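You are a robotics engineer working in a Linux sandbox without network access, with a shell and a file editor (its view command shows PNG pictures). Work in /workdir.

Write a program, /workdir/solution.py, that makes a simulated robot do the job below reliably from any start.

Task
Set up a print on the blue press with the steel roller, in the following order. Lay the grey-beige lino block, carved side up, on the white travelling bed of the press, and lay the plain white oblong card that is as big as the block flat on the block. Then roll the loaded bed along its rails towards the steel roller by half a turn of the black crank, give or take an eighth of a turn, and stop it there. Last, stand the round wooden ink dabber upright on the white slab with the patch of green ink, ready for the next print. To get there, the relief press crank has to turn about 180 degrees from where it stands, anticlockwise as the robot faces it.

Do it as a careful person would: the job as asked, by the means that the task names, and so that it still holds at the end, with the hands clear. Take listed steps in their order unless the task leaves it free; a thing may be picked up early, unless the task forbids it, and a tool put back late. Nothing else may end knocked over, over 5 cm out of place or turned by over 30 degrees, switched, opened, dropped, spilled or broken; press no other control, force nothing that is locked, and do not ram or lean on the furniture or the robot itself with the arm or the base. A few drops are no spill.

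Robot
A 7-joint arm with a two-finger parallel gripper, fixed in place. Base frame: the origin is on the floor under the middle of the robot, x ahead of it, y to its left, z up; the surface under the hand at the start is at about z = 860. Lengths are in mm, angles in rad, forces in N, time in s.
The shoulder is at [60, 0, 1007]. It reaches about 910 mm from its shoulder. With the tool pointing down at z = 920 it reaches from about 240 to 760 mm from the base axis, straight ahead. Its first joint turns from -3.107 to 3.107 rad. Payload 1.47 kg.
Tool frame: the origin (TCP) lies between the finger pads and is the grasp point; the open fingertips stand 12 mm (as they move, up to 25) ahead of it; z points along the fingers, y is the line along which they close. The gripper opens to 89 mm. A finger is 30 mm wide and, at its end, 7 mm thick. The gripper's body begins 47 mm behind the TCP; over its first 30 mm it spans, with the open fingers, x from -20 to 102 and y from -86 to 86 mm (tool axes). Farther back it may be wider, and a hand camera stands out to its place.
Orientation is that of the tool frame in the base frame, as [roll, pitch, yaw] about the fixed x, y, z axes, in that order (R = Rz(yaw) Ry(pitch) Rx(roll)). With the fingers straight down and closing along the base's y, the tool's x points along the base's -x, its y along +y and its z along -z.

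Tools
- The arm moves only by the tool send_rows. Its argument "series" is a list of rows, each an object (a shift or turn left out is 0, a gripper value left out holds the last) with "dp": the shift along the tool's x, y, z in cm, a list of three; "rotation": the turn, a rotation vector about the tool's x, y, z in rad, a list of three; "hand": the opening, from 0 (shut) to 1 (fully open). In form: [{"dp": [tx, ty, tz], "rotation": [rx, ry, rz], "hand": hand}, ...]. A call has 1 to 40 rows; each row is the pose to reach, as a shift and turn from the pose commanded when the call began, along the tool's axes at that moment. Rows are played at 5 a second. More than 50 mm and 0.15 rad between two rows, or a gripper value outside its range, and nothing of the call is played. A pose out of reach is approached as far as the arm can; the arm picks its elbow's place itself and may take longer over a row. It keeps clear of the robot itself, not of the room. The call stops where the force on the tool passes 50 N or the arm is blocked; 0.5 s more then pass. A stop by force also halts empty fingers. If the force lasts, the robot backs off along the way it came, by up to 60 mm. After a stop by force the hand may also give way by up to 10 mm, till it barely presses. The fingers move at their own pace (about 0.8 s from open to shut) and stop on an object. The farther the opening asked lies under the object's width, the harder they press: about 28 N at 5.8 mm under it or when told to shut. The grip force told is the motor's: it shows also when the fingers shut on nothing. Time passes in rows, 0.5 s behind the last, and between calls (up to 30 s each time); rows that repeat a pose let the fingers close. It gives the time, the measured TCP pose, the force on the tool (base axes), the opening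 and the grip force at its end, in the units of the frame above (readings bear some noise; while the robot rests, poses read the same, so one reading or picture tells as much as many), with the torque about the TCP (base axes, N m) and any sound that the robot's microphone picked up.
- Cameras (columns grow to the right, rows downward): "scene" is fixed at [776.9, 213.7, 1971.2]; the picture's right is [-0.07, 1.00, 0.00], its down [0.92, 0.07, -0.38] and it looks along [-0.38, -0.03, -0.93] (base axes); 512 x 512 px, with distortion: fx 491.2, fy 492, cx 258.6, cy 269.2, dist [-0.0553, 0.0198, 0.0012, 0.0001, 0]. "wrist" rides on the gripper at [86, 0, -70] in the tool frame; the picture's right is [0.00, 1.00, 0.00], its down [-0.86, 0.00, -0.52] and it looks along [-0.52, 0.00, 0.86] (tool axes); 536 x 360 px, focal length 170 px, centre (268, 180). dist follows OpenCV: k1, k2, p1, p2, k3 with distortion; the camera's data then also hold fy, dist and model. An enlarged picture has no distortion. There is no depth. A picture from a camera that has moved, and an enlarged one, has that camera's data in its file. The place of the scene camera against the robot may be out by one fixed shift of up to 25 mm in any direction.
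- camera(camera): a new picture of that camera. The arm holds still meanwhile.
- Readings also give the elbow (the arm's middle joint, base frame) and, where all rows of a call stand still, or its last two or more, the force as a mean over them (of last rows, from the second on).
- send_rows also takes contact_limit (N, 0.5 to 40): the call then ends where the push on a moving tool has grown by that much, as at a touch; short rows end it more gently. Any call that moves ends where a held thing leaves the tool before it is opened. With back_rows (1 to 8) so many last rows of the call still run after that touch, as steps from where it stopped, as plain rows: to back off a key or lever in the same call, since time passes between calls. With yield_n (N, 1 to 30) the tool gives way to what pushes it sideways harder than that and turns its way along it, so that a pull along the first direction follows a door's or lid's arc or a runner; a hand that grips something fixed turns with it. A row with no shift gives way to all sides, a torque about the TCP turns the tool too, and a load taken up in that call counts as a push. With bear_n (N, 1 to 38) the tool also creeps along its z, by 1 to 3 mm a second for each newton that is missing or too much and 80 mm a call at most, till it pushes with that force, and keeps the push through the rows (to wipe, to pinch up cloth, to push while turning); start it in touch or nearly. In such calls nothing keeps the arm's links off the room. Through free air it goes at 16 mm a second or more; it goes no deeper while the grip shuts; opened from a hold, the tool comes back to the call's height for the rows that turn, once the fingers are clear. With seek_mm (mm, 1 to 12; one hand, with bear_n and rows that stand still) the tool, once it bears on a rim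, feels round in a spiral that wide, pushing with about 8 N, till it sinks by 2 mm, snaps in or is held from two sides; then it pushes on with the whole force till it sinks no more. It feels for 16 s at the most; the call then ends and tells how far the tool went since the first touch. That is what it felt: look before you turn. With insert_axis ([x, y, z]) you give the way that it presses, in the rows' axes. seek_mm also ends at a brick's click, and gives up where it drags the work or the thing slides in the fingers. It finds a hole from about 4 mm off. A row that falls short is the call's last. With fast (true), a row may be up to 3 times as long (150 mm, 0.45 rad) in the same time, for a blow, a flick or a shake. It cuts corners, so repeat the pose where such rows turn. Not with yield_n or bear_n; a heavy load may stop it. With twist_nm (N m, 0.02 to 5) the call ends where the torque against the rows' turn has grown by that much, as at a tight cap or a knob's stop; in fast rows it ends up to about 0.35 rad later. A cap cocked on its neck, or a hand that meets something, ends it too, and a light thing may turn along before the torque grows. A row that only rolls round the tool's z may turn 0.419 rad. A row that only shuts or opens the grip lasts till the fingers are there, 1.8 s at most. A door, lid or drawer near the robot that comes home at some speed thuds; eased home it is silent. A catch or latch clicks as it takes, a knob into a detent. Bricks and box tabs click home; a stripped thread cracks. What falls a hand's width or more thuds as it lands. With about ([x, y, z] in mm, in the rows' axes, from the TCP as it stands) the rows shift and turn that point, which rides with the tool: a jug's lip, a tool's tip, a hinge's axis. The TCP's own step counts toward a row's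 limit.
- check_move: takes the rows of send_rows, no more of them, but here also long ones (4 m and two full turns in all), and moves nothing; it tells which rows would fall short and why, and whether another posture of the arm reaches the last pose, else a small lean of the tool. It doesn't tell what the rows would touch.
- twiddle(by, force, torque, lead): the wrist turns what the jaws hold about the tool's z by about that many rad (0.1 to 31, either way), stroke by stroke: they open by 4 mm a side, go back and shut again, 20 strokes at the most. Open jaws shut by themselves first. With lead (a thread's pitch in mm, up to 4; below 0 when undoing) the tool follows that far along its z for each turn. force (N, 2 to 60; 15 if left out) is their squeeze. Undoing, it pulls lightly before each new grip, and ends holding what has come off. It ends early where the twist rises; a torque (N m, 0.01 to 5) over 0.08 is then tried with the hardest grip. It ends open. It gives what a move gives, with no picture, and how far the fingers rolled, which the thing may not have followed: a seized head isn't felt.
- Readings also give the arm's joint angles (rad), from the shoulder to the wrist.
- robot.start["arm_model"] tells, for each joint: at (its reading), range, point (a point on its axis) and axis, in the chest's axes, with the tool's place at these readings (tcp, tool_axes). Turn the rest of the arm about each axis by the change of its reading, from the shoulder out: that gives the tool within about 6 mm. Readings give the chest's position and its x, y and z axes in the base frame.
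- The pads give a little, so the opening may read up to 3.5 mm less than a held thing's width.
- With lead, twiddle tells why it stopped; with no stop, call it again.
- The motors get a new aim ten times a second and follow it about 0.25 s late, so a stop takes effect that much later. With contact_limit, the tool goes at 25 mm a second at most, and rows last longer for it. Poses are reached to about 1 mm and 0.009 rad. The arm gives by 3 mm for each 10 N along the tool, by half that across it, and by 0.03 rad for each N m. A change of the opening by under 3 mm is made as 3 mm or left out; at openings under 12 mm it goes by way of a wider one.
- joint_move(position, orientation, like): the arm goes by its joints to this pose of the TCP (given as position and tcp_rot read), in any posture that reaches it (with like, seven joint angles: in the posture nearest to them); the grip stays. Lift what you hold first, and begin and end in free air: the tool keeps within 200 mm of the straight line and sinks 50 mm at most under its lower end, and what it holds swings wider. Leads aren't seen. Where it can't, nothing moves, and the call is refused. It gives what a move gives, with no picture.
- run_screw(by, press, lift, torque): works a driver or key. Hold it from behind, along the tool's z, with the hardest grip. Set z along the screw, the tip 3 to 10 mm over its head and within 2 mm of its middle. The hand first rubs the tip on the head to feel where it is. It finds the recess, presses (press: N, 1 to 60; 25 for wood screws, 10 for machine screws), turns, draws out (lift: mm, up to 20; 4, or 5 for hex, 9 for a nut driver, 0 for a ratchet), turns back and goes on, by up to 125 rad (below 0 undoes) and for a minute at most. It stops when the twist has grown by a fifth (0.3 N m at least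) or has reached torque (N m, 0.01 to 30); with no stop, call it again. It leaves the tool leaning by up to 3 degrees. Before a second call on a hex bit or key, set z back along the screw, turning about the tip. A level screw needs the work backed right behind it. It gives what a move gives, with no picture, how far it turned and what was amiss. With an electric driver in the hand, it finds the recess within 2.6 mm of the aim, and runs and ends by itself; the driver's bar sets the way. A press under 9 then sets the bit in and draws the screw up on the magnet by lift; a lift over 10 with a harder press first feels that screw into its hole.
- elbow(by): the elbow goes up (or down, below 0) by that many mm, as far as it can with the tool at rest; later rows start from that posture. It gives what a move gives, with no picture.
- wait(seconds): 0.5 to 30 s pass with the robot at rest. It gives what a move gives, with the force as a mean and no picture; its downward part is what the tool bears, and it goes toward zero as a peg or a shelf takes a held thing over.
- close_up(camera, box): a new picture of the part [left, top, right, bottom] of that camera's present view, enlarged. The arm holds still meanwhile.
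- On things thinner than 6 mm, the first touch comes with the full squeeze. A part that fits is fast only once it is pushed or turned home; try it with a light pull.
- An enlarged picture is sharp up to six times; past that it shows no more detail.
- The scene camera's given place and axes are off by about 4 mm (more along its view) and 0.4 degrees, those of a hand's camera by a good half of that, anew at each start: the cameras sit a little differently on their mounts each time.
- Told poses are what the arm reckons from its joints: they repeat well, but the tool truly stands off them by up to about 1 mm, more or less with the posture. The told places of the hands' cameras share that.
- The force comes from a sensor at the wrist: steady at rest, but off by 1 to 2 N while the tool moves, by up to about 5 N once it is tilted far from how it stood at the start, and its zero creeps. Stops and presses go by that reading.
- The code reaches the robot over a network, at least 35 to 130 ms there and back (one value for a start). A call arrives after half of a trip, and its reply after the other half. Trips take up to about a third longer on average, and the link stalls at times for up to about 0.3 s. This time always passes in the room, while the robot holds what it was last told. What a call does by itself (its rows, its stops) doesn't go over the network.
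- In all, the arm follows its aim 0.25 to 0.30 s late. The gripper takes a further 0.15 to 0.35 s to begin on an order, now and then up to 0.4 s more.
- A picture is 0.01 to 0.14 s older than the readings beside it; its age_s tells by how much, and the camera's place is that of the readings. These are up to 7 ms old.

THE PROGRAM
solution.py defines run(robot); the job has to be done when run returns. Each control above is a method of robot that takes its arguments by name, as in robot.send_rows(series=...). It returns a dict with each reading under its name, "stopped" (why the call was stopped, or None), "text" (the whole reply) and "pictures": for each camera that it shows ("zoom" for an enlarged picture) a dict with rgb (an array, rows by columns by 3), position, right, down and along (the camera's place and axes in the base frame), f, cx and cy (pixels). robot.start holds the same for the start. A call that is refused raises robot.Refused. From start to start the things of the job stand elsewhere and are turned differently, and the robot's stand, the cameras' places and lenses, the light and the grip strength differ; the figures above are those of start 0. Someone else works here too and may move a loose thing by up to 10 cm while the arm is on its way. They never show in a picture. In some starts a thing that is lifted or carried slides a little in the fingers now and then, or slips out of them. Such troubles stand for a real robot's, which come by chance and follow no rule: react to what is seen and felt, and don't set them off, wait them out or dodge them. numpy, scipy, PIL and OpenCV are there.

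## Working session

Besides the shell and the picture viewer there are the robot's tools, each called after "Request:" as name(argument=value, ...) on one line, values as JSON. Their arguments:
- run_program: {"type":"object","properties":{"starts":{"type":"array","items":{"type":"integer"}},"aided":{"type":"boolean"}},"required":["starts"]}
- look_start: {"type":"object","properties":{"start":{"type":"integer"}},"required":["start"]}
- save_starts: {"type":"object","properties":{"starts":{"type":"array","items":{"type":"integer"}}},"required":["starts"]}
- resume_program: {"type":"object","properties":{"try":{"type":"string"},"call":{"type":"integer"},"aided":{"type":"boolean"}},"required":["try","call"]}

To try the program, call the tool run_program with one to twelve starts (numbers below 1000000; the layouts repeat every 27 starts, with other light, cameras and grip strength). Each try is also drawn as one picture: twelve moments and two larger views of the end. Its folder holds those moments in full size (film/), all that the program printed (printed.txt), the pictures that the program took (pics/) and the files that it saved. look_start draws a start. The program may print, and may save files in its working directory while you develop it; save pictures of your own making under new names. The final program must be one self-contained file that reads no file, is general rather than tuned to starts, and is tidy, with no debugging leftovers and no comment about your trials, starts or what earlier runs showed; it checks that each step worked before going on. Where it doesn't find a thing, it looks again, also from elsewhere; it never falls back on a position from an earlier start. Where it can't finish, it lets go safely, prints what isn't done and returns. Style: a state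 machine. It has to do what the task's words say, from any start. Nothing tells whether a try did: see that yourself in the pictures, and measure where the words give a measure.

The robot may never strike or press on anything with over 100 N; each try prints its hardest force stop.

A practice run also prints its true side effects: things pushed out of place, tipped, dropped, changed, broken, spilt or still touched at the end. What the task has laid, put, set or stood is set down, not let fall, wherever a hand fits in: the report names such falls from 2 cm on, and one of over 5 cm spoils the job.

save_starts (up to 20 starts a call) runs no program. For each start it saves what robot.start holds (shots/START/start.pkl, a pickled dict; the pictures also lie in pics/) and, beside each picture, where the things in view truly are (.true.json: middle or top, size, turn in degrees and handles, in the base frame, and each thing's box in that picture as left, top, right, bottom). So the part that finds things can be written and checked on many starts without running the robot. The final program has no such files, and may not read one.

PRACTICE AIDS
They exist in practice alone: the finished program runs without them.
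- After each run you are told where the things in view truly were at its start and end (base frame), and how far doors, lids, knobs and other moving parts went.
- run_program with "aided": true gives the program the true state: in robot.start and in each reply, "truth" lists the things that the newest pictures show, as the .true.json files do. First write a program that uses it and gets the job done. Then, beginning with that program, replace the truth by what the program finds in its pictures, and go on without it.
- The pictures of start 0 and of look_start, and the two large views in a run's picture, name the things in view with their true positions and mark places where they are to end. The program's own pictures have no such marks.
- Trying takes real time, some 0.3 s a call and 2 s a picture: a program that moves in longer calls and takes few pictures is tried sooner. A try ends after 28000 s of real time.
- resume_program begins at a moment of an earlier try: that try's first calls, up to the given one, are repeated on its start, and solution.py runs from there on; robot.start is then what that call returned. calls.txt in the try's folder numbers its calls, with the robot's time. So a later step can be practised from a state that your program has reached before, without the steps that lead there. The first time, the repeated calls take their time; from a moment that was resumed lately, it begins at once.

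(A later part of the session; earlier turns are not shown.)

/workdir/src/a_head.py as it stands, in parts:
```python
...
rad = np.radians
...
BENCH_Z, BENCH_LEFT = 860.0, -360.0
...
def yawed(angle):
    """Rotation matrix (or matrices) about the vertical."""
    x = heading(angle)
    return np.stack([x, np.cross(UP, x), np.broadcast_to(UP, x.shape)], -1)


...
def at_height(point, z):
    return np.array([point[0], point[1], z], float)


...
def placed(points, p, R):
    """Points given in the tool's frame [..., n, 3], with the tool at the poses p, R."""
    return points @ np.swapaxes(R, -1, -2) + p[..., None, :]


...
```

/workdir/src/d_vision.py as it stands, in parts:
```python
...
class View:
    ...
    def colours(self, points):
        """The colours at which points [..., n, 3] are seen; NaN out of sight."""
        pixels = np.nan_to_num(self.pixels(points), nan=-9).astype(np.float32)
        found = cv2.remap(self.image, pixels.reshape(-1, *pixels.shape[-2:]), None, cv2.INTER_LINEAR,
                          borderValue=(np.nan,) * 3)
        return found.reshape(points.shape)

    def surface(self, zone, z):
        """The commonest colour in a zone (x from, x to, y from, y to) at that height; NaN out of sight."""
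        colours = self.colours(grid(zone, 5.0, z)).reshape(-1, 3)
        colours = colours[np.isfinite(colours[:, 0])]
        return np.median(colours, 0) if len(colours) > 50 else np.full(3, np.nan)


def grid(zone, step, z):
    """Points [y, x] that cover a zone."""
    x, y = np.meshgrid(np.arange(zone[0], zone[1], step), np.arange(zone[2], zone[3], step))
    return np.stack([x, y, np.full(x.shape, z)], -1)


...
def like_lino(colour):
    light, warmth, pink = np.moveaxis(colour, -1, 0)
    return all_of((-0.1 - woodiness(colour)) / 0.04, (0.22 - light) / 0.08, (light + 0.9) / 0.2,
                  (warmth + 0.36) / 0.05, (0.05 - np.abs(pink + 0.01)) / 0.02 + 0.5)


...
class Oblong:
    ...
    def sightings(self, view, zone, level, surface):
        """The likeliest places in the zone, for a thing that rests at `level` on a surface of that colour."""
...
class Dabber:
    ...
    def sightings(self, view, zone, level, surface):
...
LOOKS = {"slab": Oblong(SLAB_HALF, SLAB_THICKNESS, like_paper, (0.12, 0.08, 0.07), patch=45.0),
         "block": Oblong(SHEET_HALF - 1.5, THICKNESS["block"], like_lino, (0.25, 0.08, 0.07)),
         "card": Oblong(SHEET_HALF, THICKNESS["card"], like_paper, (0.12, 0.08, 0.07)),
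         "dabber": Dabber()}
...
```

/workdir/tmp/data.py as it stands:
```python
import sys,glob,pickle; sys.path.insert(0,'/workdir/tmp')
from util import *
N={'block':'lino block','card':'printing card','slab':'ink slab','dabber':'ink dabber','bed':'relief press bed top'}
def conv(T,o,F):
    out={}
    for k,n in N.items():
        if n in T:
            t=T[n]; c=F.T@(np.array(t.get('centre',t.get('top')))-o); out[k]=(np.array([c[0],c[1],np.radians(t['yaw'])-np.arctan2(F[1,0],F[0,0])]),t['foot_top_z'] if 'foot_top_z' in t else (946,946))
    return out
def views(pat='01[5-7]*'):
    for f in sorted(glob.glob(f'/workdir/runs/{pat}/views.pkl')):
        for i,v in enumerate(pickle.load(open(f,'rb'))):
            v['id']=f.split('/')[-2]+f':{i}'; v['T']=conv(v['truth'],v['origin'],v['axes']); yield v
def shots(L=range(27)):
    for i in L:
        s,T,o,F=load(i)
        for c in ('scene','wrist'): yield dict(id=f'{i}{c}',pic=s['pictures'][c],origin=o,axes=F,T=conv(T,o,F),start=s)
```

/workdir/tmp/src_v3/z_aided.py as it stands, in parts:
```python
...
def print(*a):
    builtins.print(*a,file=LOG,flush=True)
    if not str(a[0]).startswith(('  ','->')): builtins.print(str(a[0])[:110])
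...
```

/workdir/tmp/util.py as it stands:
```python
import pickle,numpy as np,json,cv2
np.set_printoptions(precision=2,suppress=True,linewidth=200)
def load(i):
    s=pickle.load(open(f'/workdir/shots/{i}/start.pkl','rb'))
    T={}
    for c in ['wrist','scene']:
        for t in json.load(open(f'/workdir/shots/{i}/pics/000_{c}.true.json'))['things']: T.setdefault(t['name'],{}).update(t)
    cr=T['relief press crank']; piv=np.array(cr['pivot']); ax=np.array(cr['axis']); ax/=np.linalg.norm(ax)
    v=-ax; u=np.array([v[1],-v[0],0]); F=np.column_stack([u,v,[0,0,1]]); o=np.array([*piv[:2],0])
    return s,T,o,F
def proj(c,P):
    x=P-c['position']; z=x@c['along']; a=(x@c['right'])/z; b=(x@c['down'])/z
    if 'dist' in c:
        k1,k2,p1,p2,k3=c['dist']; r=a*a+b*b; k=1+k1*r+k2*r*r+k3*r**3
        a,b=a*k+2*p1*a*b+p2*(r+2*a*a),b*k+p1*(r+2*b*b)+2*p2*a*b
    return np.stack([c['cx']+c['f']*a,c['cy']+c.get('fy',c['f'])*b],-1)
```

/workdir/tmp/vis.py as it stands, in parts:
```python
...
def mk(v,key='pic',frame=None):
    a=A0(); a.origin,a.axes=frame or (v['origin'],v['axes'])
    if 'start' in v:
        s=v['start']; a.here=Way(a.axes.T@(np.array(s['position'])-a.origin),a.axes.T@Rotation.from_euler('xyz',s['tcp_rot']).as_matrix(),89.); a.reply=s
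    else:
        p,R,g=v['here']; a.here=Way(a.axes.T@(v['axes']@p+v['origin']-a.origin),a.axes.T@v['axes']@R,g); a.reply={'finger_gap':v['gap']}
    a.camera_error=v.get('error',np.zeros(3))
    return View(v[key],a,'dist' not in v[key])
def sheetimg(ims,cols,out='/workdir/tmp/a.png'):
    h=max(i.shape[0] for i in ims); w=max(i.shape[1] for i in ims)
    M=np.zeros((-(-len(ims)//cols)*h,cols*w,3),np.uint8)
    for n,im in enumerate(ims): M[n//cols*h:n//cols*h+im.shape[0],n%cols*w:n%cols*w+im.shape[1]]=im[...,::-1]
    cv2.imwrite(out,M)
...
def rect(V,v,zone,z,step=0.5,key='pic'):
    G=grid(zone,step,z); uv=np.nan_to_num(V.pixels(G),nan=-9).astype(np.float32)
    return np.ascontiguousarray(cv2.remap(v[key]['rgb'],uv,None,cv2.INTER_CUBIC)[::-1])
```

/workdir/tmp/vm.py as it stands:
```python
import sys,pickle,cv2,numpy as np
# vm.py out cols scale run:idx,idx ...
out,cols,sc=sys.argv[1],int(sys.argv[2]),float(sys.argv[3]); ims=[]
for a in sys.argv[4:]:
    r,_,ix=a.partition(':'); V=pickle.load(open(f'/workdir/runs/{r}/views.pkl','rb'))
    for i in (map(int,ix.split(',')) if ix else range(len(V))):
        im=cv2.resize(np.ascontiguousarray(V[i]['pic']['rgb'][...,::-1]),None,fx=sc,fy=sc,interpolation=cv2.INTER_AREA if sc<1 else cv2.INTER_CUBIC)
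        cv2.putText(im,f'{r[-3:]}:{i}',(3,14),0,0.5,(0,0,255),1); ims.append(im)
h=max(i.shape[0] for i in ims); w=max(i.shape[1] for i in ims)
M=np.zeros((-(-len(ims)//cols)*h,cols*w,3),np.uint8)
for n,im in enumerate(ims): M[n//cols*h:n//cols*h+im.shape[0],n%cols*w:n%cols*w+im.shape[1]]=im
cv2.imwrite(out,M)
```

Request:
run_program(starts=[3023,3024,3025,3026,3027,3028,3029,3030,3031,3032,3033,3034])

```text
start 3023: the program ran to its end; ended at 300 s after 173 calls; force stops 0; side effects: none; picture: runs/035_start3023/film.png
truly, at the start (base frame, mm): lino block middle [464.0, -13.0, 863.0], turned -93.0 degrees; relief press bed top top [670.0, 253.0, 946.0], turned -90.0 degrees; printing card middle [380.0, 220.0, 860.0], turned -89.0 degrees; relief press crank middle [662.0, 90.0, 984.0], turned to 0.0 degrees (shut 0.0, open 667.0); ink dabber middle [494.0, 403.0, 907.0], turned -121.0 degrees; ink slab middle [374.0, -215.0, 864.0], turned -135.0 degrees
truly, at the end (base frame, mm): lino block middle [670.0, 172.0, 949.0], turned -88.0 degrees; relief press bed top top [670.0, 167.0, 946.0], turned -90.0 degrees; printing card middle [668.0, 170.0, 953.0], turned -87.0 degrees; relief press crank middle [662.0, 90.0, 976.0], turned to 176.1 degrees (shut 0.0, open 667.0); ink dabber middle [375.0, -214.0, 915.0], turned -176.0 degrees; ink slab middle [374.0, -215.0, 864.0], turned -135.0 degrees; cosmos blossom middle [370.0, -380.0, 862.0], turned 0.0 degrees; flower press screw middle [530.0, -440.0, 1033.0], turned to 0.0 degrees (shut 0.0, open 1440.0); cosmos blossom middle [370.0, -450.0, 862.0], turned 0.0 degrees; flower press platen middle [530.0, -440.0, 926.0], slid to 0.0 (shut 0.0, open 33.0)
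truly, parts that move: relief press crank turns from 0 (shut) to 667 (open) degrees: 0 at the start, 0 to 176.1 on the way, 176.1 at the end; relief press bed slides from 0 (shut) to 326 (open) mm: 0 at the start, 0 to 86.1 on the way, 86.1 at the end; tenth drying rack leaf turns from 0 (shut) to 40 (open) degrees: -0 at the start, -0 to -0 on the way, -0 at the end; ninth drying rack leaf turns from 0 (shut) to 40 (open) degrees: -0 at the start, -0 to -0 on the way, -0 at the end; flower press screw turns from 0 (shut) to 1440 (open) degrees: 0 at the start, 0 to 0 on the way, 0 at the end; flower press platen slides from 0 (shut) to 33 (open) mm: 0 at the start, 0 to 0 on the way, 0 at the end; lino drawer slides from 0 (shut) to 416 (open) mm: 0 at the start, 0 to 0 on the way, 0 at the end; card drawer slides from 0 (shut) to 416 (open) mm: 0 at the start, 0 to 0 on the way, 0 at the end
Done: the block and the card lie on the bed, the crank is turned and the dabber stands on the ink.
{'slide_0': 2}

start 3024: the program ran to its end; ended at 432 s after 251 calls; force stops 0; side effects: none; picture: runs/035_start3024/film.png
truly, at the start (base frame, mm): lino block middle [487.0, 217.0, 863.0], turned 33.0 degrees; relief press bed top top [507.0, 511.0, 946.0], turned -45.0 degrees; printing card middle [325.0, 283.0, 860.0], turned -44.0 degrees; relief press crank middle [616.0, 390.0, 984.0], turned to 0.0 degrees (shut 0.0, open 667.0); ink dabber middle [414.0, 393.0, 907.0], turned -84.0 degrees; ink slab middle [682.0, -55.0, 864.0], turned 156.0 degrees
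truly, at the end (base frame, mm): lino block middle [566.0, 456.0, 949.0], turned -47.0 degrees; relief press bed top top [568.0, 450.0, 946.0], turned -45.0 degrees; printing card middle [567.0, 454.0, 953.0], turned -48.0 degrees; relief press crank middle [616.0, 390.0, 976.0], turned to 177.3 degrees (shut 0.0, open 667.0); ink dabber middle [682.0, -56.0, 915.0], turned -91.0 degrees; ink slab middle [682.0, -55.0, 864.0], turned 156.0 degrees; flower press screw middle [898.0, -78.0, 1033.0], turned to 0.0 degrees (shut 0.0, open 1440.0); cosmos blossom middle [742.0, -149.0, 862.0], turned 45.0 degrees; cosmos blossom middle [792.0, -198.0, 862.0], turned 45.0 degrees; flower press platen middle [898.0, -78.0, 926.0], slid to 0.0 (shut 0.0, open 33.0)
truly, parts that move: relief press crank turns from 0 (shut) to 667 (open) degrees: 0 at the start, 0 to 177.3 on the way, 177.3 at the end; relief press bed slides from 0 (shut) to 326 (open) mm: 0 at the start, 0 to 86.7 on the way, 86.7 at the end; tenth drying rack leaf turns from 0 (shut) to 40 (open) degrees: -0 at the start, -0 to -0 on the way, -0 at the end; ninth drying rack leaf turns from 0 (shut) to 40 (open) degrees: -0 at the start, -0 to -0 on the way, -0 at the end; eighth drying rack leaf turns from 0 (shut) to 40 (open) degrees: -0 at the start, -0 to -0 on the way, -0 at the end; flower press platen slides from 0 (shut) to 33 (open) mm: 0 at the start, 0 to 0 on the way, 0 at the end; flower press screw turns from 0 (shut) to 1440 (open) degrees: 0 at the start, 0 to 0 on the way, 0 at the end; lino drawer slides from 0 (shut) to 416 (open) mm: 0 at the start, 0 to 0 on the way, 0 at the end
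lay_sheet: stopped in row 23: the held thing left the tool; the commanded pose is now the measured one
Done: the block and the card lie on the bed, the crank is turned and the dabber stands on the ink.
{'lay_sh0': 2, 'slide_1': 5, 'lay_sh1': 2}

start 3025: the program ran to its end; ended at 407 s after 232 calls; force stops 0; side effects: none; picture: runs/035_start3025/film.png
truly, at the start (base frame, mm): lino block middle [624.0, 25.0, 863.0], turned 135.0 degrees; relief press bed top top [684.0, 334.0, 946.0], turned -45.0 degrees; printing card middle [502.0, 106.0, 860.0], turned -44.0 degrees; relief press crank middle [793.0, 213.0, 984.0], turned to 0.0 degrees (shut 0.0, open 667.0); ink dabber middle [414.0, 303.0, 907.0], turned 174.0 degrees; ink slab middle [795.0, -68.0, 864.0], turned 9.0 degrees
truly, at the end (base frame, mm): lino block middle [742.0, 279.0, 949.0], turned 135.0 degrees; relief press bed top top [744.0, 274.0, 946.0], turned -45.0 degrees; printing card middle [743.0, 278.0, 953.0], turned -46.0 degrees; relief press crank middle [793.0, 213.0, 976.0], turned to 174.9 degrees (shut 0.0, open 667.0); ink dabber middle [795.0, -67.0, 915.0], turned 138.0 degrees; ink slab middle [795.0, -68.0, 864.0], turned 9.0 degrees
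truly, parts that move: relief press crank turns from 0 (shut) to 667 (open) degrees: 0 at the start, 0 to 175.2 on the way, 174.9 at the end; relief press bed slides from 0 (shut) to 326 (open) mm: 0 at the start, 0 to 85.6 on the way, 85.5 at the end; lino drawer slides from 0 (shut) to 416 (open) mm: 0 at the start, 0 to 0 on the way, 0 at the end; tenth drying rack leaf turns from 0 (shut) to 40 (open) degrees: -0 at the start, -0 to -0 on the way, -0 at the end; ninth drying rack leaf turns from 0 (shut) to 40 (open) degrees: -0 at the start, -0 to -0 on the way, -0 at the end; eighth drying rack leaf turns from 0 (shut) to 40 (open) degrees: -0 at the start, -0 to -0 on the way, -0 at the end; seventh drying rack leaf turns from 0 (shut) to 40 (open) degrees: -0 at the start, -0 to -0 on the way, -0 at the end; flower press platen slides from 0 (shut) to 33 (open) mm: 0 at the start, 0 to 0 on the way, 0 at the end
Done: the block and the card lie on the bed, the crank is turned and the dabber stands on the ink.
{'slide_0': 5, 'slide_1': 2}

start 3026: the program ran to its end; ended at 328 s after 187 calls; force stops 0; side effects: none; picture: runs/035_start3026/film.png
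truly, at the start (base frame, mm): lino block middle [638.0, 38.0, 863.0], turned 39.0 degrees; relief press bed top top [684.0, 405.0, 946.0], turned -45.0 degrees; printing card middle [502.0, 177.0, 860.0], turned -44.0 degrees; relief press crank middle [793.0, 284.0, 984.0], turned to 0.0 degrees (shut 0.0, open 667.0); ink dabber middle [432.0, 285.0, 907.0], turned 158.0 degrees; ink slab middle [817.0, -178.0, 864.0], turned 12.0 degrees
truly, at the end (base frame, mm): lino block middle [746.0, 347.0, 949.0], turned -46.0 degrees; relief press bed top top [746.0, 342.0, 946.0], turned -45.0 degrees; printing card middle [750.0, 347.0, 953.0], turned -46.0 degrees; relief press crank middle [793.0, 284.0, 976.0], turned to 181.0 degrees (shut 0.0, open 667.0); ink dabber middle [817.0, -179.0, 915.0], turned 150.0 degrees; ink slab middle [817.0, -178.0, 864.0], turned 12.0 degrees
truly, parts that move: relief press crank turns from 0 (shut) to 667 (open) degrees: 0 at the start, 0 to 181 on the way, 181 at the end; relief press bed slides from 0 (shut) to 326 (open) mm: 0 at the start, 0 to 88.4 on the way, 88.4 at the end; tenth drying rack leaf turns from 0 (shut) to 40 (open) degrees: -0 at the start, -0 to -0 on the way, -0 at the end; ninth drying rack leaf turns from 0 (shut) to 40 (open) degrees: -0 at the start, -0 to -0 on the way, -0 at the end; flower press platen slides from 0 (shut) to 33 (open) mm: 0 at the start, 0 to 0 on the way, 0 at the end; flower press screw turns from 0 (shut) to 1440 (open) degrees: 0 at the start, 0 to 0 on the way, 0 at the end; lino drawer slides from 0 (shut) to 416 (open) mm: 0 at the start, 0 to 0 on the way, 0 at the end; eighth drying rack leaf turns from 0 (shut) to 40 (open) degrees: -0 at the start, -0 to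 -0 on the way, -0 at the end
Done: the block and the card lie on the bed, the crank is turned and the dabber stands on the ink.
{'slide_1': 2, 'turn_c2': 2}

start 3027: the program ran to its end; ended at 393 s after 219 calls; force stops 0; side effects: none; picture: runs/035_start3027/film.png
truly, at the start (base frame, mm): lino block middle [446.0, -394.0, 863.0], turned 148.0 degrees; relief press bed top top [670.0, -197.0, 946.0], turned -90.0 degrees; printing card middle [380.0, -230.0, 860.0], turned -89.0 degrees; relief press crank middle [662.0, -360.0, 984.0], turned to 0.0 degrees (shut 0.0, open 667.0); ink dabber middle [477.0, -217.0, 907.0], turned -49.0 degrees; ink slab middle [493.0, -684.0, 864.0], turned -88.0 degrees
truly, at the end (base frame, mm): lino block middle [672.0, -279.0, 949.0], turned 89.0 degrees; relief press bed top top [670.0, -284.0, 946.0], turned -90.0 degrees; printing card middle [671.0, -279.0, 953.0], turned -91.0 degrees; relief press crank middle [662.0, -360.0, 976.0], turned to 178.4 degrees (shut 0.0, open 667.0); ink dabber middle [494.0, -685.0, 915.0], turned -54.0 degrees; ink slab middle [493.0, -684.0, 864.0], turned -88.0 degrees; cosmos blossom middle [370.0, -830.0, 862.0], turned 0.0 degrees
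truly, parts that move: relief press crank turns from 0 (shut) to 667 (open) degrees: 0 at the start, 0 to 178.4 on the way, 178.4 at the end; relief press bed slides from 0 (shut) to 326 (open) mm: 0 at the start, 0 to 87.2 on the way, 87.2 at the end; tenth drying rack leaf turns from 0 (shut) to 40 (open) degrees: -0 at the start, -0 to -0 on the way, -0 at the end; ninth drying rack leaf turns from 0 (shut) to 40 (open) degrees: -0 at the start, -0 to -0 on the way, -0 at the end; eighth drying rack leaf turns from 0 (shut) to 40 (open) degrees: -0 at the start, -0 to -0 on the way, -0 at the end; lino drawer slides from 0 (shut) to 416 (open) mm: 0 at the start, 0 to 0 on the way, 0 at the end; card drawer slides from 0 (shut) to 416 (open) mm: 0 at the start, 0 to 0 on the way, 0 at the end; flower press screw turns from 0 (shut) to 1440 (open) degrees: 0 at the start, 0 to 0 on the way, 0 at the end
Done: the block and the card lie on the bed, the crank is turned and the dabber stands on the ink.
{'slide_0': 2, 'slide_1': 3}

start 3028: the program ran to its end; ended at 276 s after 160 calls; force stops 0; side effects: none; picture: runs/035_start3028/film.png
truly, at the start (base frame, mm): lino block middle [356.0, 360.0, 863.0], turned -93.0 degrees; relief press bed top top [197.0, 620.0, 946.0], turned 0.0 degrees; printing card middle [230.0, 330.0, 860.0], turned 1.0 degrees; relief press crank middle [360.0, 612.0, 984.0], turned to 0.0 degrees (shut 0.0, open 667.0); ink dabber middle [136.0, 464.0, 907.0], turned -116.0 degrees; ink slab middle [584.0, 386.0, 864.0], turned 179.0 degrees
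truly, at the end (base frame, mm): lino block middle [279.0, 621.0, 949.0], turned -180.0 degrees; relief press bed top top [284.0, 620.0, 946.0], turned 0.0 degrees; printing card middle [278.0, 621.0, 953.0], turned -1.0 degrees; relief press crank middle [360.0, 612.0, 976.0], turned to 178.9 degrees (shut 0.0, open 667.0); ink dabber middle [590.0, 402.0, 915.0], turned -115.0 degrees; ink slab middle [584.0, 386.0, 864.0], turned 179.0 degrees; cosmos blossom middle [830.0, 320.0, 862.0], turned 90.0 degrees
truly, parts that move: relief press crank turns from 0 (shut) to 667 (open) degrees: 0 at the start, 0 to 178.9 on the way, 178.9 at the end; relief press bed slides from 0 (shut) to 326 (open) mm: 0 at the start, 0 to 87.4 on the way, 87.4 at the end; tenth drying rack leaf turns from 0 (shut) to 40 (open) degrees: -0 at the start, -0 to -0 on the way, -0 at the end; ninth drying rack leaf turns from 0 (shut) to 40 (open) degrees: -0 at the start, -0 to -0 on the way, -0 at the end; eighth drying rack leaf turns from 0 (shut) to 40 (open) degrees: -0 at the start, -0 to -0 on the way, -0 at the end; lino drawer slides from 0 (shut) to 416 (open) mm: 0 at the start, 0 to 0 on the way, 0 at the end; card drawer slides from 0 (shut) to 416 (open) mm: 0 at the start, 0 to 0 on the way, 0 at the end; flower press platen slides from 0 (shut) to 33 (open) mm: 0 at the start, 0 to 0 on the way, 0 at the end
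Done: the block and the card lie on the bed, the crank is turned and the dabber stands on the ink.
{}

start 3029: the program ran to its end; ended at 319 s after 180 calls; force stops 0; side effects: none; picture: runs/035_start3029/film.png
truly, at the start (base frame, mm): lino block middle [514.0, -303.0, 863.0], turned -45.0 degrees; relief press bed top top [720.0, 3.0, 946.0], turned -90.0 degrees; printing card middle [430.0, -30.0, 860.0], turned -89.0 degrees; relief press crank middle [712.0, -160.0, 984.0], turned to 0.0 degrees (shut 0.0, open 667.0); ink dabber middle [574.0, 151.0, 907.0], turned -163.0 degrees; ink slab middle [476.0, -507.0, 864.0], turned -151.0 degrees
truly, at the end (base frame, mm): lino block middle [722.0, -80.0, 949.0], turned -91.0 degrees; relief press bed top top [720.0, -84.0, 946.0], turned -90.0 degrees; printing card middle [722.0, -84.0, 953.0], turned -91.0 degrees; relief press crank middle [712.0, -160.0, 976.0], turned to 178.9 degrees (shut 0.0, open 667.0); ink dabber middle [476.0, -509.0, 915.0], turned 120.0 degrees; ink slab middle [476.0, -507.0, 864.0], turned -151.0 degrees; cosmos blossom middle [420.0, -630.0, 862.0], turned 0.0 degrees; flower press screw middle [580.0, -690.0, 1033.0], turned to 0.0 degrees (shut 0.0, open 1440.0); cosmos blossom middle [420.0, -700.0, 862.0], turned 0.0 degrees; flower press platen middle [580.0, -690.0, 926.0], slid to 0.0 (shut 0.0, open 33.0)
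truly, parts that move: relief press crank turns from 0 (shut) to 667 (open) degrees: 0 at the start, 0 to 178.9 on the way, 178.9 at the end; relief press bed slides from 0 (shut) to 326 (open) mm: 0 at the start, 0 to 87.5 on the way, 87.5 at the end; tenth drying rack leaf turns from 0 (shut) to 40 (open) degrees: -0 at the start, -0 to -0 on the way, -0 at the end; ninth drying rack leaf turns from 0 (shut) to 40 (open) degrees: -0 at the start, -0 to -0 on the way, -0 at the end; eighth drying rack leaf turns from 0 (shut) to 40 (open) degrees: -0 at the start, -0 to -0 on the way, -0 at the end; flower press screw turns from 0 (shut) to 1440 (open) degrees: 0 at the start, 0 to 0 on the way, 0 at the end; flower press platen slides from 0 (shut) to 33 (open) mm: 0 at the start, 0 to 0 on the way, 0 at the end; lino drawer slides from 0 (shut) to 416 (open) mm: 0 at the start, 0 to 0 on the way, 0 at the end
Done: the block and the card lie on the bed, the crank is turned and the dabber stands on the ink.
{'slide_1': 2}

start 3030: the program ran to its end; ended at 310 s after 177 calls; force stops 0; side effects: none; picture: runs/035_start3030/film.png
truly, at the start (base frame, mm): lino block middle [467.0, -45.0, 863.0], turned 25.0 degrees; relief press bed top top [578.0, 299.0, 946.0], turned -45.0 degrees; printing card middle [396.0, 71.0, 860.0], turned -44.0 degrees; relief press crank middle [687.0, 178.0, 984.0], turned to 0.0 degrees (shut 0.0, open 667.0); ink dabber middle [392.0, 244.0, 907.0], turned -81.0 degrees; ink slab middle [780.0, -207.0, 864.0], turned 71.0 degrees
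truly, at the end (base frame, mm): lino block middle [637.0, 240.0, 949.0], turned -46.0 degrees; relief press bed top top [639.0, 238.0, 946.0], turned -45.0 degrees; printing card middle [638.0, 237.0, 953.0], turned -47.0 degrees; relief press crank middle [687.0, 178.0, 976.0], turned to 177.5 degrees (shut 0.0, open 667.0); ink dabber middle [780.0, -206.0, 915.0], turned -93.0 degrees; ink slab middle [780.0, -207.0, 864.0], turned 71.0 degrees; cosmos blossom middle [813.0, -361.0, 862.0], turned 45.0 degrees; flower press screw middle [969.0, -290.0, 1033.0], turned to 0.0 degrees (shut 0.0, open 1440.0)
truly, parts that move: relief press crank turns from 0 (shut) to 667 (open) degrees: 0 at the start, 0 to 177.5 on the way, 177.5 at the end; relief press bed slides from 0 (shut) to 326 (open) mm: 0 at the start, 0 to 86.7 on the way, 86.7 at the end; lino drawer slides from 0 (shut) to 416 (open) mm: 0 at the start, 0 to 0 on the way, 0 at the end; tenth drying rack leaf turns from 0 (shut) to 40 (open) degrees: -0 at the start, -0 to -0 on the way, -0 at the end; ninth drying rack leaf turns from 0 (shut) to 40 (open) degrees: -0 at the start, -0 to -0 on the way, -0 at the end; eighth drying rack leaf turns from 0 (shut) to 40 (open) degrees: -0 at the start, -0 to -0 on the way, -0 at the end; card drawer slides from 0 (shut) to 416 (open) mm: 0 at the start, 0 to 0 on the way, 0 at the end; seventh drying rack leaf turns from 0 (shut) to 40 (open) degrees: -0 at the start, -0 to -0 on the way, -0 at the end
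Done: the block and the card lie on the bed, the crank is turned and the dabber stands on the ink.
{'slide_1': 2}

start 3031: the program ran to its end; ended at 61 s after 55 calls; force stops 0; side effects: none; picture: runs/035_start3031/film.png
truly, at the start (base frame, mm): lino block middle [457.0, -66.0, 863.0], turned -49.0 degrees; relief press bed top top [578.0, 299.0, 946.0], turned -45.0 degrees; printing card middle [396.0, 71.0, 860.0], turned -44.0 degrees; relief press crank middle [687.0, 178.0, 984.0], turned to 0.0 degrees (shut 0.0, open 667.0); ink dabber middle [373.0, 269.0, 907.0], turned -50.0 degrees; ink slab middle [759.0, -140.0, 864.0], turned -130.0 degrees
truly, at the end (base frame, mm): lino block middle [457.0, -66.0, 863.0], turned -49.0 degrees; relief press bed top top [578.0, 299.0, 946.0], turned -45.0 degrees; printing card middle [396.0, 71.0, 860.0], turned -44.0 degrees; relief press crank middle [687.0, 178.0, 984.0], turned to 0.0 degrees (shut 0.0, open 667.0); ink dabber middle [373.0, 269.0, 907.0], turned -50.0 degrees; ink slab middle [759.0, -140.0, 864.0], turned -130.0 degrees; relief press bed middle [578.0, 299.0, 940.0], slid to 0.0 (shut 0.0, open 326.0)
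truly, parts that move: relief press crank turns from 0 (shut) to 667 (open) degrees: 0 at the start, 0 to 0 on the way, 0 at the end; relief press bed slides from 0 (shut) to 326 (open) mm: 0 at the start, 0 to 0 on the way, 0 at the end; lino drawer slides from 0 (shut) to 416 (open) mm: 0 at the start, 0 to 0 on the way, 0 at the end; tenth drying rack leaf turns from 0 (shut) to 40 (open) degrees: -0 at the start, -0 to -0 on the way, -0 at the end; ninth drying rack leaf turns from 0 (shut) to 40 (open) degrees: -0 at the start, -0 to -0 on the way, -0 at the end; eighth drying rack leaf turns from 0 (shut) to 40 (open) degrees: -0 at the start, -0 to -0 on the way, -0 at the end; flower press screw turns from 0 (shut) to 1440 (open) degrees: 0 at the start, 0 to 0 on the way, 0 at the end; flower press platen slides from 0 (shut) to 33 (open) mm: 0 at the start, 0 to 0 on the way, 0 at the end
Not finished (the block is nowhere to be seen): the block is not laid on the bed; the card is not laid on the 
{}

start 3032: the program ran to its end; ended at 504 s after 282 calls; force stops 0; side effects: none; picture: runs/035_start3032/film.png
truly, at the start (base frame, mm): lino block middle [652.0, 54.0, 863.0], turned -16.0 degrees; relief press bed top top [684.0, 405.0, 946.0], turned -45.0 degrees; printing card middle [502.0, 177.0, 860.0], turned -44.0 degrees; relief press crank middle [793.0, 284.0, 984.0], turned to 0.0 degrees (shut 0.0, open 667.0); ink dabber middle [374.0, 241.0, 907.0], turned -81.0 degrees; ink slab middle [850.0, -75.0, 864.0], turned 82.0 degrees
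truly, at the end (base frame, mm): lino block middle [754.0, 356.0, 949.0], turned -46.0 degrees; relief press bed top top [745.0, 344.0, 946.0], turned -45.0 degrees; printing card middle [738.0, 354.0, 953.0], turned -46.0 degrees; relief press crank middle [793.0, 284.0, 976.0], turned to 177.9 degrees (shut 0.0, open 667.0); ink dabber middle [851.0, -74.0, 915.0], turned -84.0 degrees; ink slab middle [850.0, -75.0, 864.0], turned 82.0 degrees
truly, parts that move: relief press crank turns from 0 (shut) to 667 (open) degrees: 0 at the start, 0 to 177.9 on the way, 177.9 at the end; relief press bed slides from 0 (shut) to 326 (open) mm: 0 at the start, 0 to 86.9 on the way, 86.9 at the end; lino drawer slides from 0 (shut) to 416 (open) mm: 0 at the start, 0 to 0 on the way, 0 at the end; tenth drying rack leaf turns from 0 (shut) to 40 (open) degrees: -0 at the start, -0 to -0 on the way, -0 at the end; ninth drying rack leaf turns from 0 (shut) to 40 (open) degrees: -0 at the start, -0 to -0 on the way, -0 at the end; eighth drying rack leaf turns from 0 (shut) to 40 (open) degrees: -0 at the start, -0 to -0 on the way, -0 at the end; card drawer slides from 0 (shut) to 416 (open) mm: 0 at the start, 0 to 0 on the way, 0 at the end; flower press platen slides from 0 (shut) to 33 (open) mm: 0 at the start, 0 to 0 on the way, 0 at the end
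lay_sheet: stopped in row 24: the held thing left the tool; the commanded pose is now the measured one
Done: the block and the card lie on the bed, the crank is turned and the dabber stands on the ink.
{'slide_1': 2, 'square1': 6}

start 3033: the program ran to its end; ended at 326 s after 188 calls; force stops 0; side effects: none; picture: runs/035_start3033/film.png
truly, at the start (base frame, mm): lino block middle [624.0, 0.0, 863.0], turned 5.0 degrees; relief press bed top top [613.0, 405.0, 946.0], turned -45.0 degrees; printing card middle [431.0, 177.0, 860.0], turned -44.0 degrees; relief press crank middle [722.0, 284.0, 984.0], turned to 0.0 degrees (shut 0.0, open 667.0); ink dabber middle [380.0, 344.0, 907.0], turned -47.0 degrees; ink slab middle [724.0, -143.0, 864.0], turned -157.0 degrees
truly, at the end (base frame, mm): lino block middle [670.0, 348.0, 949.0], turned -46.0 degrees; relief press bed top top [673.0, 345.0, 946.0], turned -45.0 degrees; printing card middle [670.0, 346.0, 953.0], turned -46.0 degrees; relief press crank middle [722.0, 284.0, 976.0], turned to 174.8 degrees (shut 0.0, open 667.0); ink dabber middle [724.0, -143.0, 915.0], turned -55.0 degrees; ink slab middle [724.0, -143.0, 864.0], turned -157.0 degrees; cosmos blossom middle [849.0, -255.0, 862.0], turned 45.0 degrees
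truly, parts that move: relief press crank turns from 0 (shut) to 667 (open) degrees: 0 at the start, 0 to 174.8 on the way, 174.8 at the end; relief press bed slides from 0 (shut) to 326 (open) mm: 0 at the start, 0 to 85.4 on the way, 85.4 at the end; tenth drying rack leaf turns from 0 (shut) to 40 (open) degrees: -0 at the start, -0 to -0 on the way, -0 at the end; ninth drying rack leaf turns from 0 (shut) to 40 (open) degrees: -0 at the start, -0 to -0 on the way, -0 at the end; eighth drying rack leaf turns from 0 (shut) to 40 (open) degrees: -0 at the start, -0 to -0 on the way, -0 at the end; flower press platen slides from 0 (shut) to 33 (open) mm: 0 at the start, 0 to 0 on the way, 0 at the end; lino drawer slides from 0 (shut) to 416 (open) mm: 0 at the start, 0 to 0 on the way, 0 at the end; card drawer slides from 0 (shut) to 416 (open) mm: 0 at the start, 0 to 0 on the way, 0 at the end
Done: the block and the card lie on the bed, the crank is turned and the dabber stands on the ink.
{'slide_0': 2, 'slide_1': 2}

start 3034: the program ran to its end; ended at 303 s after 174 calls; force stops 0; side effects: none; picture: runs/035_start3034/film.png
truly, at the start (base frame, mm): lino block middle [516.0, 144.0, 863.0], turned 41.0 degrees; relief press bed top top [578.0, 441.0, 946.0], turned -45.0 degrees; printing card middle [396.0, 212.0, 860.0], turned -44.0 degrees; relief press crank middle [687.0, 319.0, 984.0], turned to 0.0 degrees (shut 0.0, open 667.0); ink dabber middle [261.0, 340.0, 907.0], turned -156.0 degrees; ink slab middle [721.0, -1.0, 864.0], turned -176.0 degrees
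truly, at the end (base frame, mm): lino block middle [637.0, 384.0, 949.0], turned -44.0 degrees; relief press bed top top [641.0, 377.0, 946.0], turned -45.0 degrees; printing card middle [637.0, 383.0, 953.0], turned -44.0 degrees; relief press crank middle [687.0, 319.0, 976.0], turned to 182.5 degrees (shut 0.0, open 667.0); ink dabber middle [721.0, -1.0, 915.0], turned -153.0 degrees; ink slab middle [721.0, -1.0, 864.0], turned -176.0 degrees; cosmos blossom middle [813.0, -219.0, 862.0], turned 45.0 degrees; flower press screw middle [969.0, -148.0, 1033.0], turned to 0.0 degrees (shut 0.0, open 1440.0); flower press platen middle [969.0, -148.0, 926.0], slid to 0.0 (shut 0.0, open 33.0); cosmos blossom middle [863.0, -269.0, 862.0], turned 45.0 degrees
truly, parts that move: relief press crank turns from 0 (shut) to 667 (open) degrees: 0 at the start, 0 to 182.5 on the way, 182.5 at the end; relief press bed slides from 0 (shut) to 326 (open) mm: 0 at the start, 0 to 89.2 on the way, 89.2 at the end; lino drawer slides from 0 (shut) to 416 (open) mm: 0 at the start, 0 to 0 on the way, 0 at the end; tenth drying rack leaf turns from 0 (shut) to 40 (open) degrees: -0 at the start, -0 to -0 on the way, -0 at the end; ninth drying rack leaf turns from 0 (shut) to 40 (open) degrees: -0 at the start, -0 to -0 on the way, -0 at the end; flower press platen slides from 0 (shut) to 33 (open) mm: 0 at the start, 0 to 0 on the way, 0 at the end; flower press screw turns from 0 (shut) to 1440 (open) degrees: 0 at the start, 0 to 0 on the way, 0 at the end; eighth drying rack leaf turns from 0 (shut) to 40 (open) degrees: -0 at the start, -0 to -0 on the way, -0 at the end
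Done: the block and the card lie on the bed, the crank is turned and the dabber stands on the ink.
{'slide_1': 2}
```

```bash
cd /workdir; cut -c1-200 runs/035_start3031/log.txt; echo; grep -v approach runs/035_start3032/log.txt | cut -c1-150 | sed -n 12,70p; echo; grep -v approach runs/035_start3024/log.txt | cut -c1-150 | sed -n 8,45p; grep -A12 "turn_crank (" runs/035_start3026/log.txt | cut -c1-150
```

```text
  crank -1 bed -163.9 
  camera [-0.5 -0.8 -2. ] shoulder [-319.1 -577.  1007. ]
  bench False block - z860 edge -381.3
   grip 89 88.7 0.0
Not finished (the block is nowhere to be seen): the block is not laid on the bed; the card is not laid on the block; the crank is not turned by half a turn; the dabber does not stand on the slab.

  bed True block [-166.6    1.3   -0.2] z946 | 
-> check_sheet (step 0, t=114)
  bench True card [-130.4 -289.2    0.4] z860 edge -378.9
-> slide_sheet (step 1, t=120)
   feel True -0.1
  bench True card [-113.9 -349.1   18.3] z860 edge -378.9
-> slide_sheet (step 1, t=145)
   feel True 0.2
  bench True card [-109.7 -362.5   18.5] z860 edge -378.9
-> lay_sheet (step 1, t=168)
   grip 0 0.7 23.6
   move t=188 [-193.4  -47.6 1035.3] err [-1.5 -0.5 -0.8] f [0.1 0.  0.1] gap 0.0 stopped in row 24: the held thing left the tool; the command
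lay_sheet: stopped in row 24: the held thing left the tool; the commanded pose is now the measured one
   grip 44 43.6 0.0
  bench False card - z860 edge -378.9
  bed True card [-170.9   -7.2   -7.7] z952 | block [-166.6    1.3   -0.7] z946
-> check_sheet (step 1, t=230)
-> square_sheet (step 1, t=230)
   feel True -0.4
  bed True card [-173.1   -6.5   -4.7] z952 | block [-166.6    4.3   -0.7] z946
-> check_sheet (step 1, t=260)
-> square_sheet (step 1, t=260)
   feel True -0.6
  bed True card [-174.5   -5.3   -2.5] z952 | block [-166.6    5.8   -0.5] z946
-> check_sheet (step 1, t=289)
-> square_sheet (step 1, t=289)
   feel True -0.4
  bed True card [-175.8   -5.2   -0.9] z952 | block [-166.6    8.8   -0.9] z946
-> check_sheet (step 1, t=319)
-> square_sheet (step 1, t=319)
   feel True -0.4
  bed True card [-176.    -3.4   -1.1] z952 | block [-166.6   10.3   -1.1] z946
-> check_sheet (step 1, t=348)
-> square_sheet (step 1, t=348)
   feel True -0.4
  bed True card [-175.6   -0.6   -1.2] z952 | block [-166.6   13.3   -1.2] z946
-> check_sheet (step 1, t=378)
-> square_sheet (step 1, t=378)
   feel True -0.5
  bed True card [-175.6    2.2   -1.2] z952 | block [-166.6   14.8   -1.2] z946
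-> check_sheet (step 1, t=407)
-> find_crank (step 2, t=407)
  crank -0 bed -162.6 
-> turn_crank (step 2, t=412)
   grip 20 23.0 16.4
   grip 44 43.9 0.0
-> find_crank (step 2, t=436)
  crank 176 bed -76.8 
-> find_dabber (step 3, t=444)
  bench True slab [ 294.  -221.7  -52.9] z860 edge -379.0
  bench True dabber [-266. -335.    0.] z860 edge -379.0
  dabber [-266. -335.    0.] z860
-> move_dabber (step 3, t=458)
   grip 0 25.9 27.0
   feel True -3.2
   grip 60 59.8 0.1
-> find_dabber (step 3, t=486)
  bench True slab [ 293.9 -221.7  -53. ] z860 edge -379.0
  dabber [ 293.9 -218.7    0. ] z868

  bench True block [ 171.5 -364.1   14.7] z860 edge -377.6
-> lay_sheet (step 0, t=71)
  MOVED block [ 171.5 -364.1   14.7] z860
  bench True block [ 171.4 -364.4   14.8] z860 edge -377.6
-> lay_sheet (step 0, t=90)
   grip 0 5.6 27.1
   feel True 1.9
  bed True block [-168.6    3.    -1.9] z946 | 
-> check_sheet (step 0, t=133)
  bench True card [-130.2 -289.     0.6] z860 edge -377.7
-> slide_sheet (step 1, t=139)
   feel True 0.6
  bench True card [  89.  -286.5    0.4] z860 edge -377.8
-> slide_sheet (step 1, t=169)
   feel True 0.2
  bench True card [  97.5 -337.1   12.6] z860 edge -377.8
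-> slide_sheet (step 1, t=194)
   feel True 0.4
  bench True card [ 107.4 -361.    20.3] z860 edge -377.8
-> lay_sheet (step 1, t=217)
   grip 0 0.8 23.5
   move t=237 [-194.4 -230.2 1053.7] err [   0.8 -185.6   17.6] f [-0.7 -0.8  0.1] gap 0.0 stopped in row 23: the held thing left the tool; the comman
lay_sheet: stopped in row 23: the held thing left the tool; the commanded pose is now the measured one
   grip 44 44.0 0.1
  bench True card [-170.1 -262.8   -3.7] z860 edge -377.9
-> slide_sheet (step 1, t=253)
   feel True 0.4
  bench True card [  48.7 -276.2   -3.8] z860 edge -377.9
-> slide_sheet (step 1, t=282)
   feel True 0.3
  bench True card [  69.5 -359.4   21.6] z860 edge -377.9
-> lay_sheet (step 1, t=307)
   grip 0 0.8 23.3
   feel True 2.7
  bed True card [-166.8    2.2   -2.6] z952 | block [-168.6    3.    -1.6] z946
-> check_sheet (step 1, t=349)
-> find_crank (step 2, t=349)
  crank -0 bed -162.7 
-> turn_crank (step 2, t=209)
   approach 1/6 q [ 0.2  0.2 -0.   1.5  0.4  1.   2.4]
   grip 20 23.2 18.3
   move t=225 [ -79.3 -158.3  943.3] err [-6.  -0.3  1.2] f [ 0.1 -0.6  0.7] gap 23.2 stopped in row 10: the held thing left the tool; the command
   grip 44 44.0 0.2
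-> find_crank (step 2, t=229)
  crank 110 bed -108.4 
-> turn_crank (step 2, t=237)
   approach 1/6 q [ 0.4  0.1 -0.   2.   0.4  0.6  2.4]
   grip 20 22.7 18.3
   grip 44 44.0 0.1
-> find_crank (step 2, t=261)
  crank 179 bed -75.0 
-> find_dabber (step 3, t=269)
  bench True slab [ 342.2 -319.4   56.7] z860 edge -379.3
  bench True dabber [-257.  -263.3    0. ] z860 edge -379.5
  dabber [-257.  -263.3    0. ] z860
-> move_dabber (step 3, t=282)
   approach None/42 q [ 0.5 -0.4  0.   2.   0.1  1.3 -0.3]
   approach 6/42 q [ 0.7 -0.3  0.1  2.3 -0.5  0.8  1.2]
```

```bash
cd /workdir; python tmp/vm.py tmp/a.png 3 0.9 035_start3031:5,6,7,8,9,10; cat tmp/vis.py
```

```text
import sys; sys.path.insert(0,'/workdir/tmp')
from data import *
exec(''.join(open(f'/workdir/src/{f}.py').read() for f in ['a_head','b_arm','c_slide','d_vision']))
class A0: pass
def mk(v,key='pic',frame=None):
    a=A0(); a.origin,a.axes=frame or (v['origin'],v['axes'])
    if 'start' in v:
        s=v['start']; a.here=Way(a.axes.T@(np.array(s['position'])-a.origin),a.axes.T@Rotation.from_euler('xyz',s['tcp_rot']).as_matrix(),89.); a.reply=s
    else:
        p,R,g=v['here']; a.here=Way(a.axes.T@(v['axes']@p+v['origin']-a.origin),a.axes.T@v['axes']@R,g); a.reply={'finger_gap':v['gap']}
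    a.camera_error=v.get('error',np.zeros(3))
    return View(v[key],a,'dist' not in v[key])
def sheetimg(ims,cols,out='/workdir/tmp/a.png'):
    h=max(i.shape[0] for i in ims); w=max(i.shape[1] for i in ims)
    M=np.zeros((-(-len(ims)//cols)*h,cols*w,3),np.uint8)
    for n,im in enumerate(ims): M[n//cols*h:n//cols*h+im.shape[0],n%cols*w:n%cols*w+im.shape[1]]=im[...,::-1]
    cv2.imwrite(out,M)
def show(V,v,centre,z,reach,polys=(),key='pic',px=300,label=''):
    G=grid(around(centre,reach),2*reach/px,z)[:px,:px]; uv=np.nan_to_num(V.pixels(G),nan=-9).astype(np.float32)
    im=np.ascontiguousarray(cv2.remap(v[key]['rgb'],uv,None,cv2.INTER_CUBIC)[::-1])
    for P,col in polys:
        P=V.eye+(P-V.eye)*((z-V.eye[2])/(P[:,2:]-V.eye[2])); q=(P[:,:2]-centre[:2]+reach)*px/2/reach; q[:,1]=px-1-q[:,1]
        for a in q: cv2.circle(im,tuple(int(x) for x in a.round()),1,col,-1)
    cv2.putText(im,label,(3,14),0,.45,(0,0,255),1); return im

def trueframe(run):
    V=pickle.load(open(f'/workdir/runs/{run}/views.pkl','rb'))
    for v in V:
        t=v['truth'].get('relief press crank')
        if t:
            y=-np.array(t['axis']); y[2]=0; y/=np.linalg.norm(y); F=np.column_stack([np.cross(y,UP),y,UP])
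            return t,np.array([*t['pivot'][:2],0.]),F
def rect(V,v,zone,z,step=0.5,key='pic'):
    G=grid(zone,step,z); uv=np.nan_to_num(V.pixels(G),nan=-9).astype(np.float32)
    return np.ascontiguousarray(cv2.remap(v[key]['rgb'],uv,None,cv2.INTER_CUBIC)[::-1])
```

View /workdir/tmp/a.png

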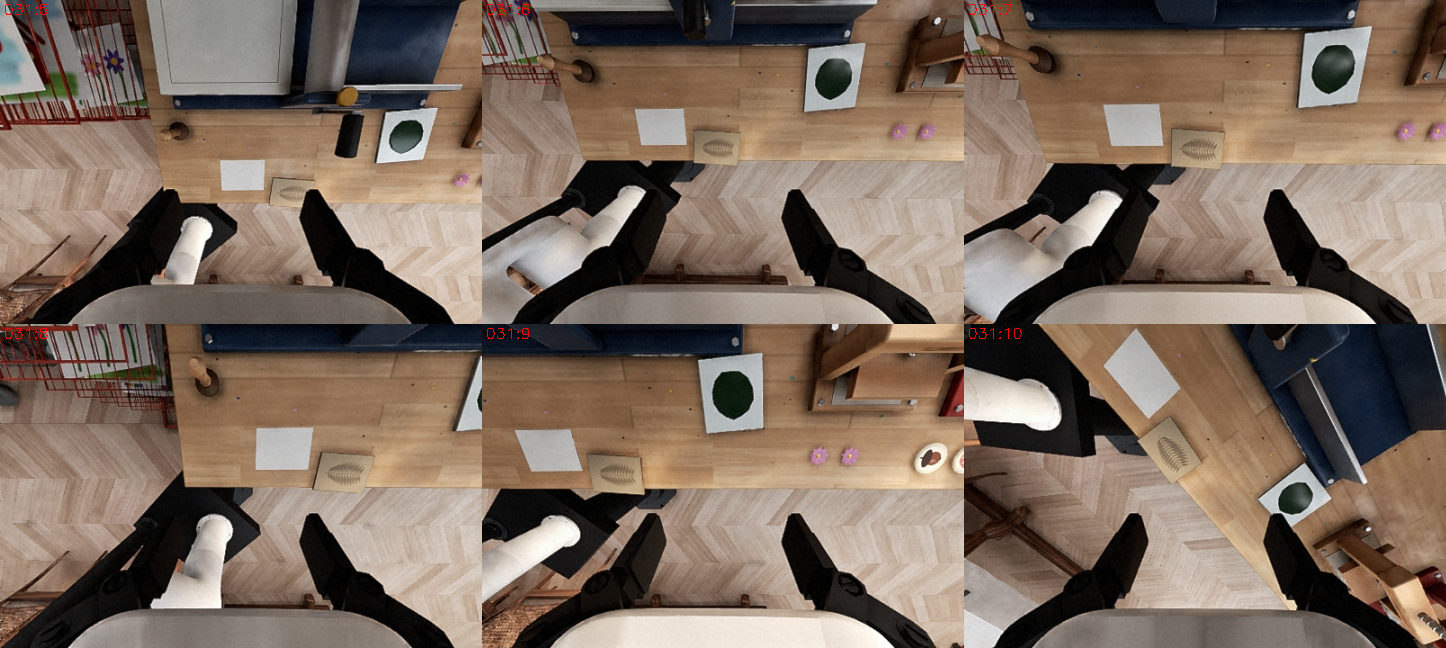

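```bash
cd /workdir/tmp; cat data.py; cat > t9.py <<'E'
from vis import *
np.set_printoptions(precision=2,suppress=True,linewidth=200)
V=pickle.load(open('/workdir/runs/035_start3031/views.pkl','rb'))
ims=[]
for i in range(6,len(V)):
    v=V[i]; W=mk(v); wood=W.surface((BENCH_LEFT + 10, 430, -350, -125), BENCH_Z)
    S=list(LOOKS['block'].sightings(W,(BENCH_LEFT+12,420,-401,-40),BENCH_Z,wood))
    pose=np.array([9.6,-343.7,rad(-4)])
    c=W.colours(placed(grid((-55,55,-40,40),2.,6.),at_height(pose,BENCH_Z),yawed(pose[2]))).reshape(-1,3)
    ring=W.colours(grid((-60,150,-290,-270),2.,BENCH_Z)).reshape(-1,3)
    print(i,'wood',wood,'blk',np.nanmedian(c,0)-wood,'ring',np.nanmedian(ring,0)-wood,[(np.r_[s.pose[:2].round(),s.match,s.support,s.seen]) for s in S[:2]])
    ev=like_lino(W.colours(grid((-200,200,-420,-200),1.,866.))-wood)[::-1]
    ims+= [rect(W,v,(-200,200,-420,-200),866.,1.),np.repeat(((ev+1)*127).astype(np.uint8)[...,None],3,2)]
sheetimg(ims[:12],4)
E
python t9.py
```

```text
import sys,glob,pickle; sys.path.insert(0,'/workdir/tmp')
from util import *
N={'block':'lino block','card':'printing card','slab':'ink slab','dabber':'ink dabber','bed':'relief press bed top'}
def conv(T,o,F):
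    out={}
    for k,n in N.items():
        if n in T:
            t=T[n]; c=F.T@(np.array(t.get('centre',t.get('top')))-o); out[k]=(np.array([c[0],c[1],np.radians(t['yaw'])-np.arctan2(F[1,0],F[0,0])]),t['foot_top_z'] if 'foot_top_z' in t else (946,946))
    return out
def views(pat='01[5-7]*'):
    for f in sorted(glob.glob(f'/workdir/runs/{pat}/views.pkl')):
        for i,v in enumerate(pickle.load(open(f,'rb'))):
            v['id']=f.split('/')[-2]+f':{i}'; v['T']=conv(v['truth'],v['origin'],v['axes']); yield v
def shots(L=range(27)):
    for i in L:
        s,T,o,F=load(i)
        for c in ('scene','wrist'): yield dict(id=f'{i}{c}',pic=s['pictures'][c],origin=o,axes=F,T=conv(T,o,F),start=s)
6 wood [ 4.76  0.49 -0.03] blk [ 0.13 -0.15 -0.04] ring [ 0.1  -0.01 -0.02] [array([  11.  , -323.  ,    0.4 ,    0.25,    1.  ]), array([  -6.  , -343.  ,    0.36,    0.25,    1.  ])]
7 wood [ 4.79  0.5  -0.03] blk [ 0.15 -0.16 -0.04] ring [ 0.11 -0.01 -0.02] [array([  10.  , -326.  ,    0.39,    0.38,    1.  ]), array([  -7.  , -342.  ,    0.35,    0.25,    1.  ])]
8 wood [ 4.87  0.48 -0.03] blk [ 0.12 -0.17 -0.04] ring [ 0.1  -0.03 -0.01] [array([  13.  , -321.  ,    0.48,    0.19,    1.  ]), array([  -5.  , -357.  ,    0.4 ,    0.44,    1.  ])]
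9 wood [ 4.76  0.53 -0.03] blk [ 0.16 -0.15 -0.05] ring [ 0.05  0.02 -0.02] [array([  10.  , -328.  ,    0.36,    0.38,    1.  ]), array([  -8.  , -358.  ,    0.35,    0.44,    1.  ])]
10 wood [ 4.87  0.47 -0.03] blk [ 0.12 -0.14 -0.04] ring [ 0.09  0.02 -0.02] [array([  10.  , -326.  ,    0.36,    0.38,    1.  ]), array([ -13.  , -337.  ,    0.32,    0.12,    1.  ])]
11 wood [ 4.82  0.49 -0.02] blk [ 0.17 -0.18 -0.04] ring [ 0.09 -0.05 -0.  ] [array([   6.  , -339.  ,    0.42,    0.25,    1.  ]), array([  -6.  , -358.  ,    0.37,    0.44,    1.  ])]
12 wood [ 4.68  0.53 -0.03] blk [ 0.17 -0.16 -0.05] ring [ 0.06  0.02 -0.02] [array([  10.  , -324.  ,    0.37,    0.31,    1.  ]), array([  -8.  , -324.  ,    0.34,    0.44,    1.  ])]
13 wood [ 4.94  0.49 -0.03] blk [ 0.09 -0.14 -0.04] ring [ 0.05  0.01 -0.02] [array([  11.  , -322.  ,    0.46,    0.38,    1.  ]), array([  -8.  , -357.  ,    0.38,    0.44,    1.  ])]
```

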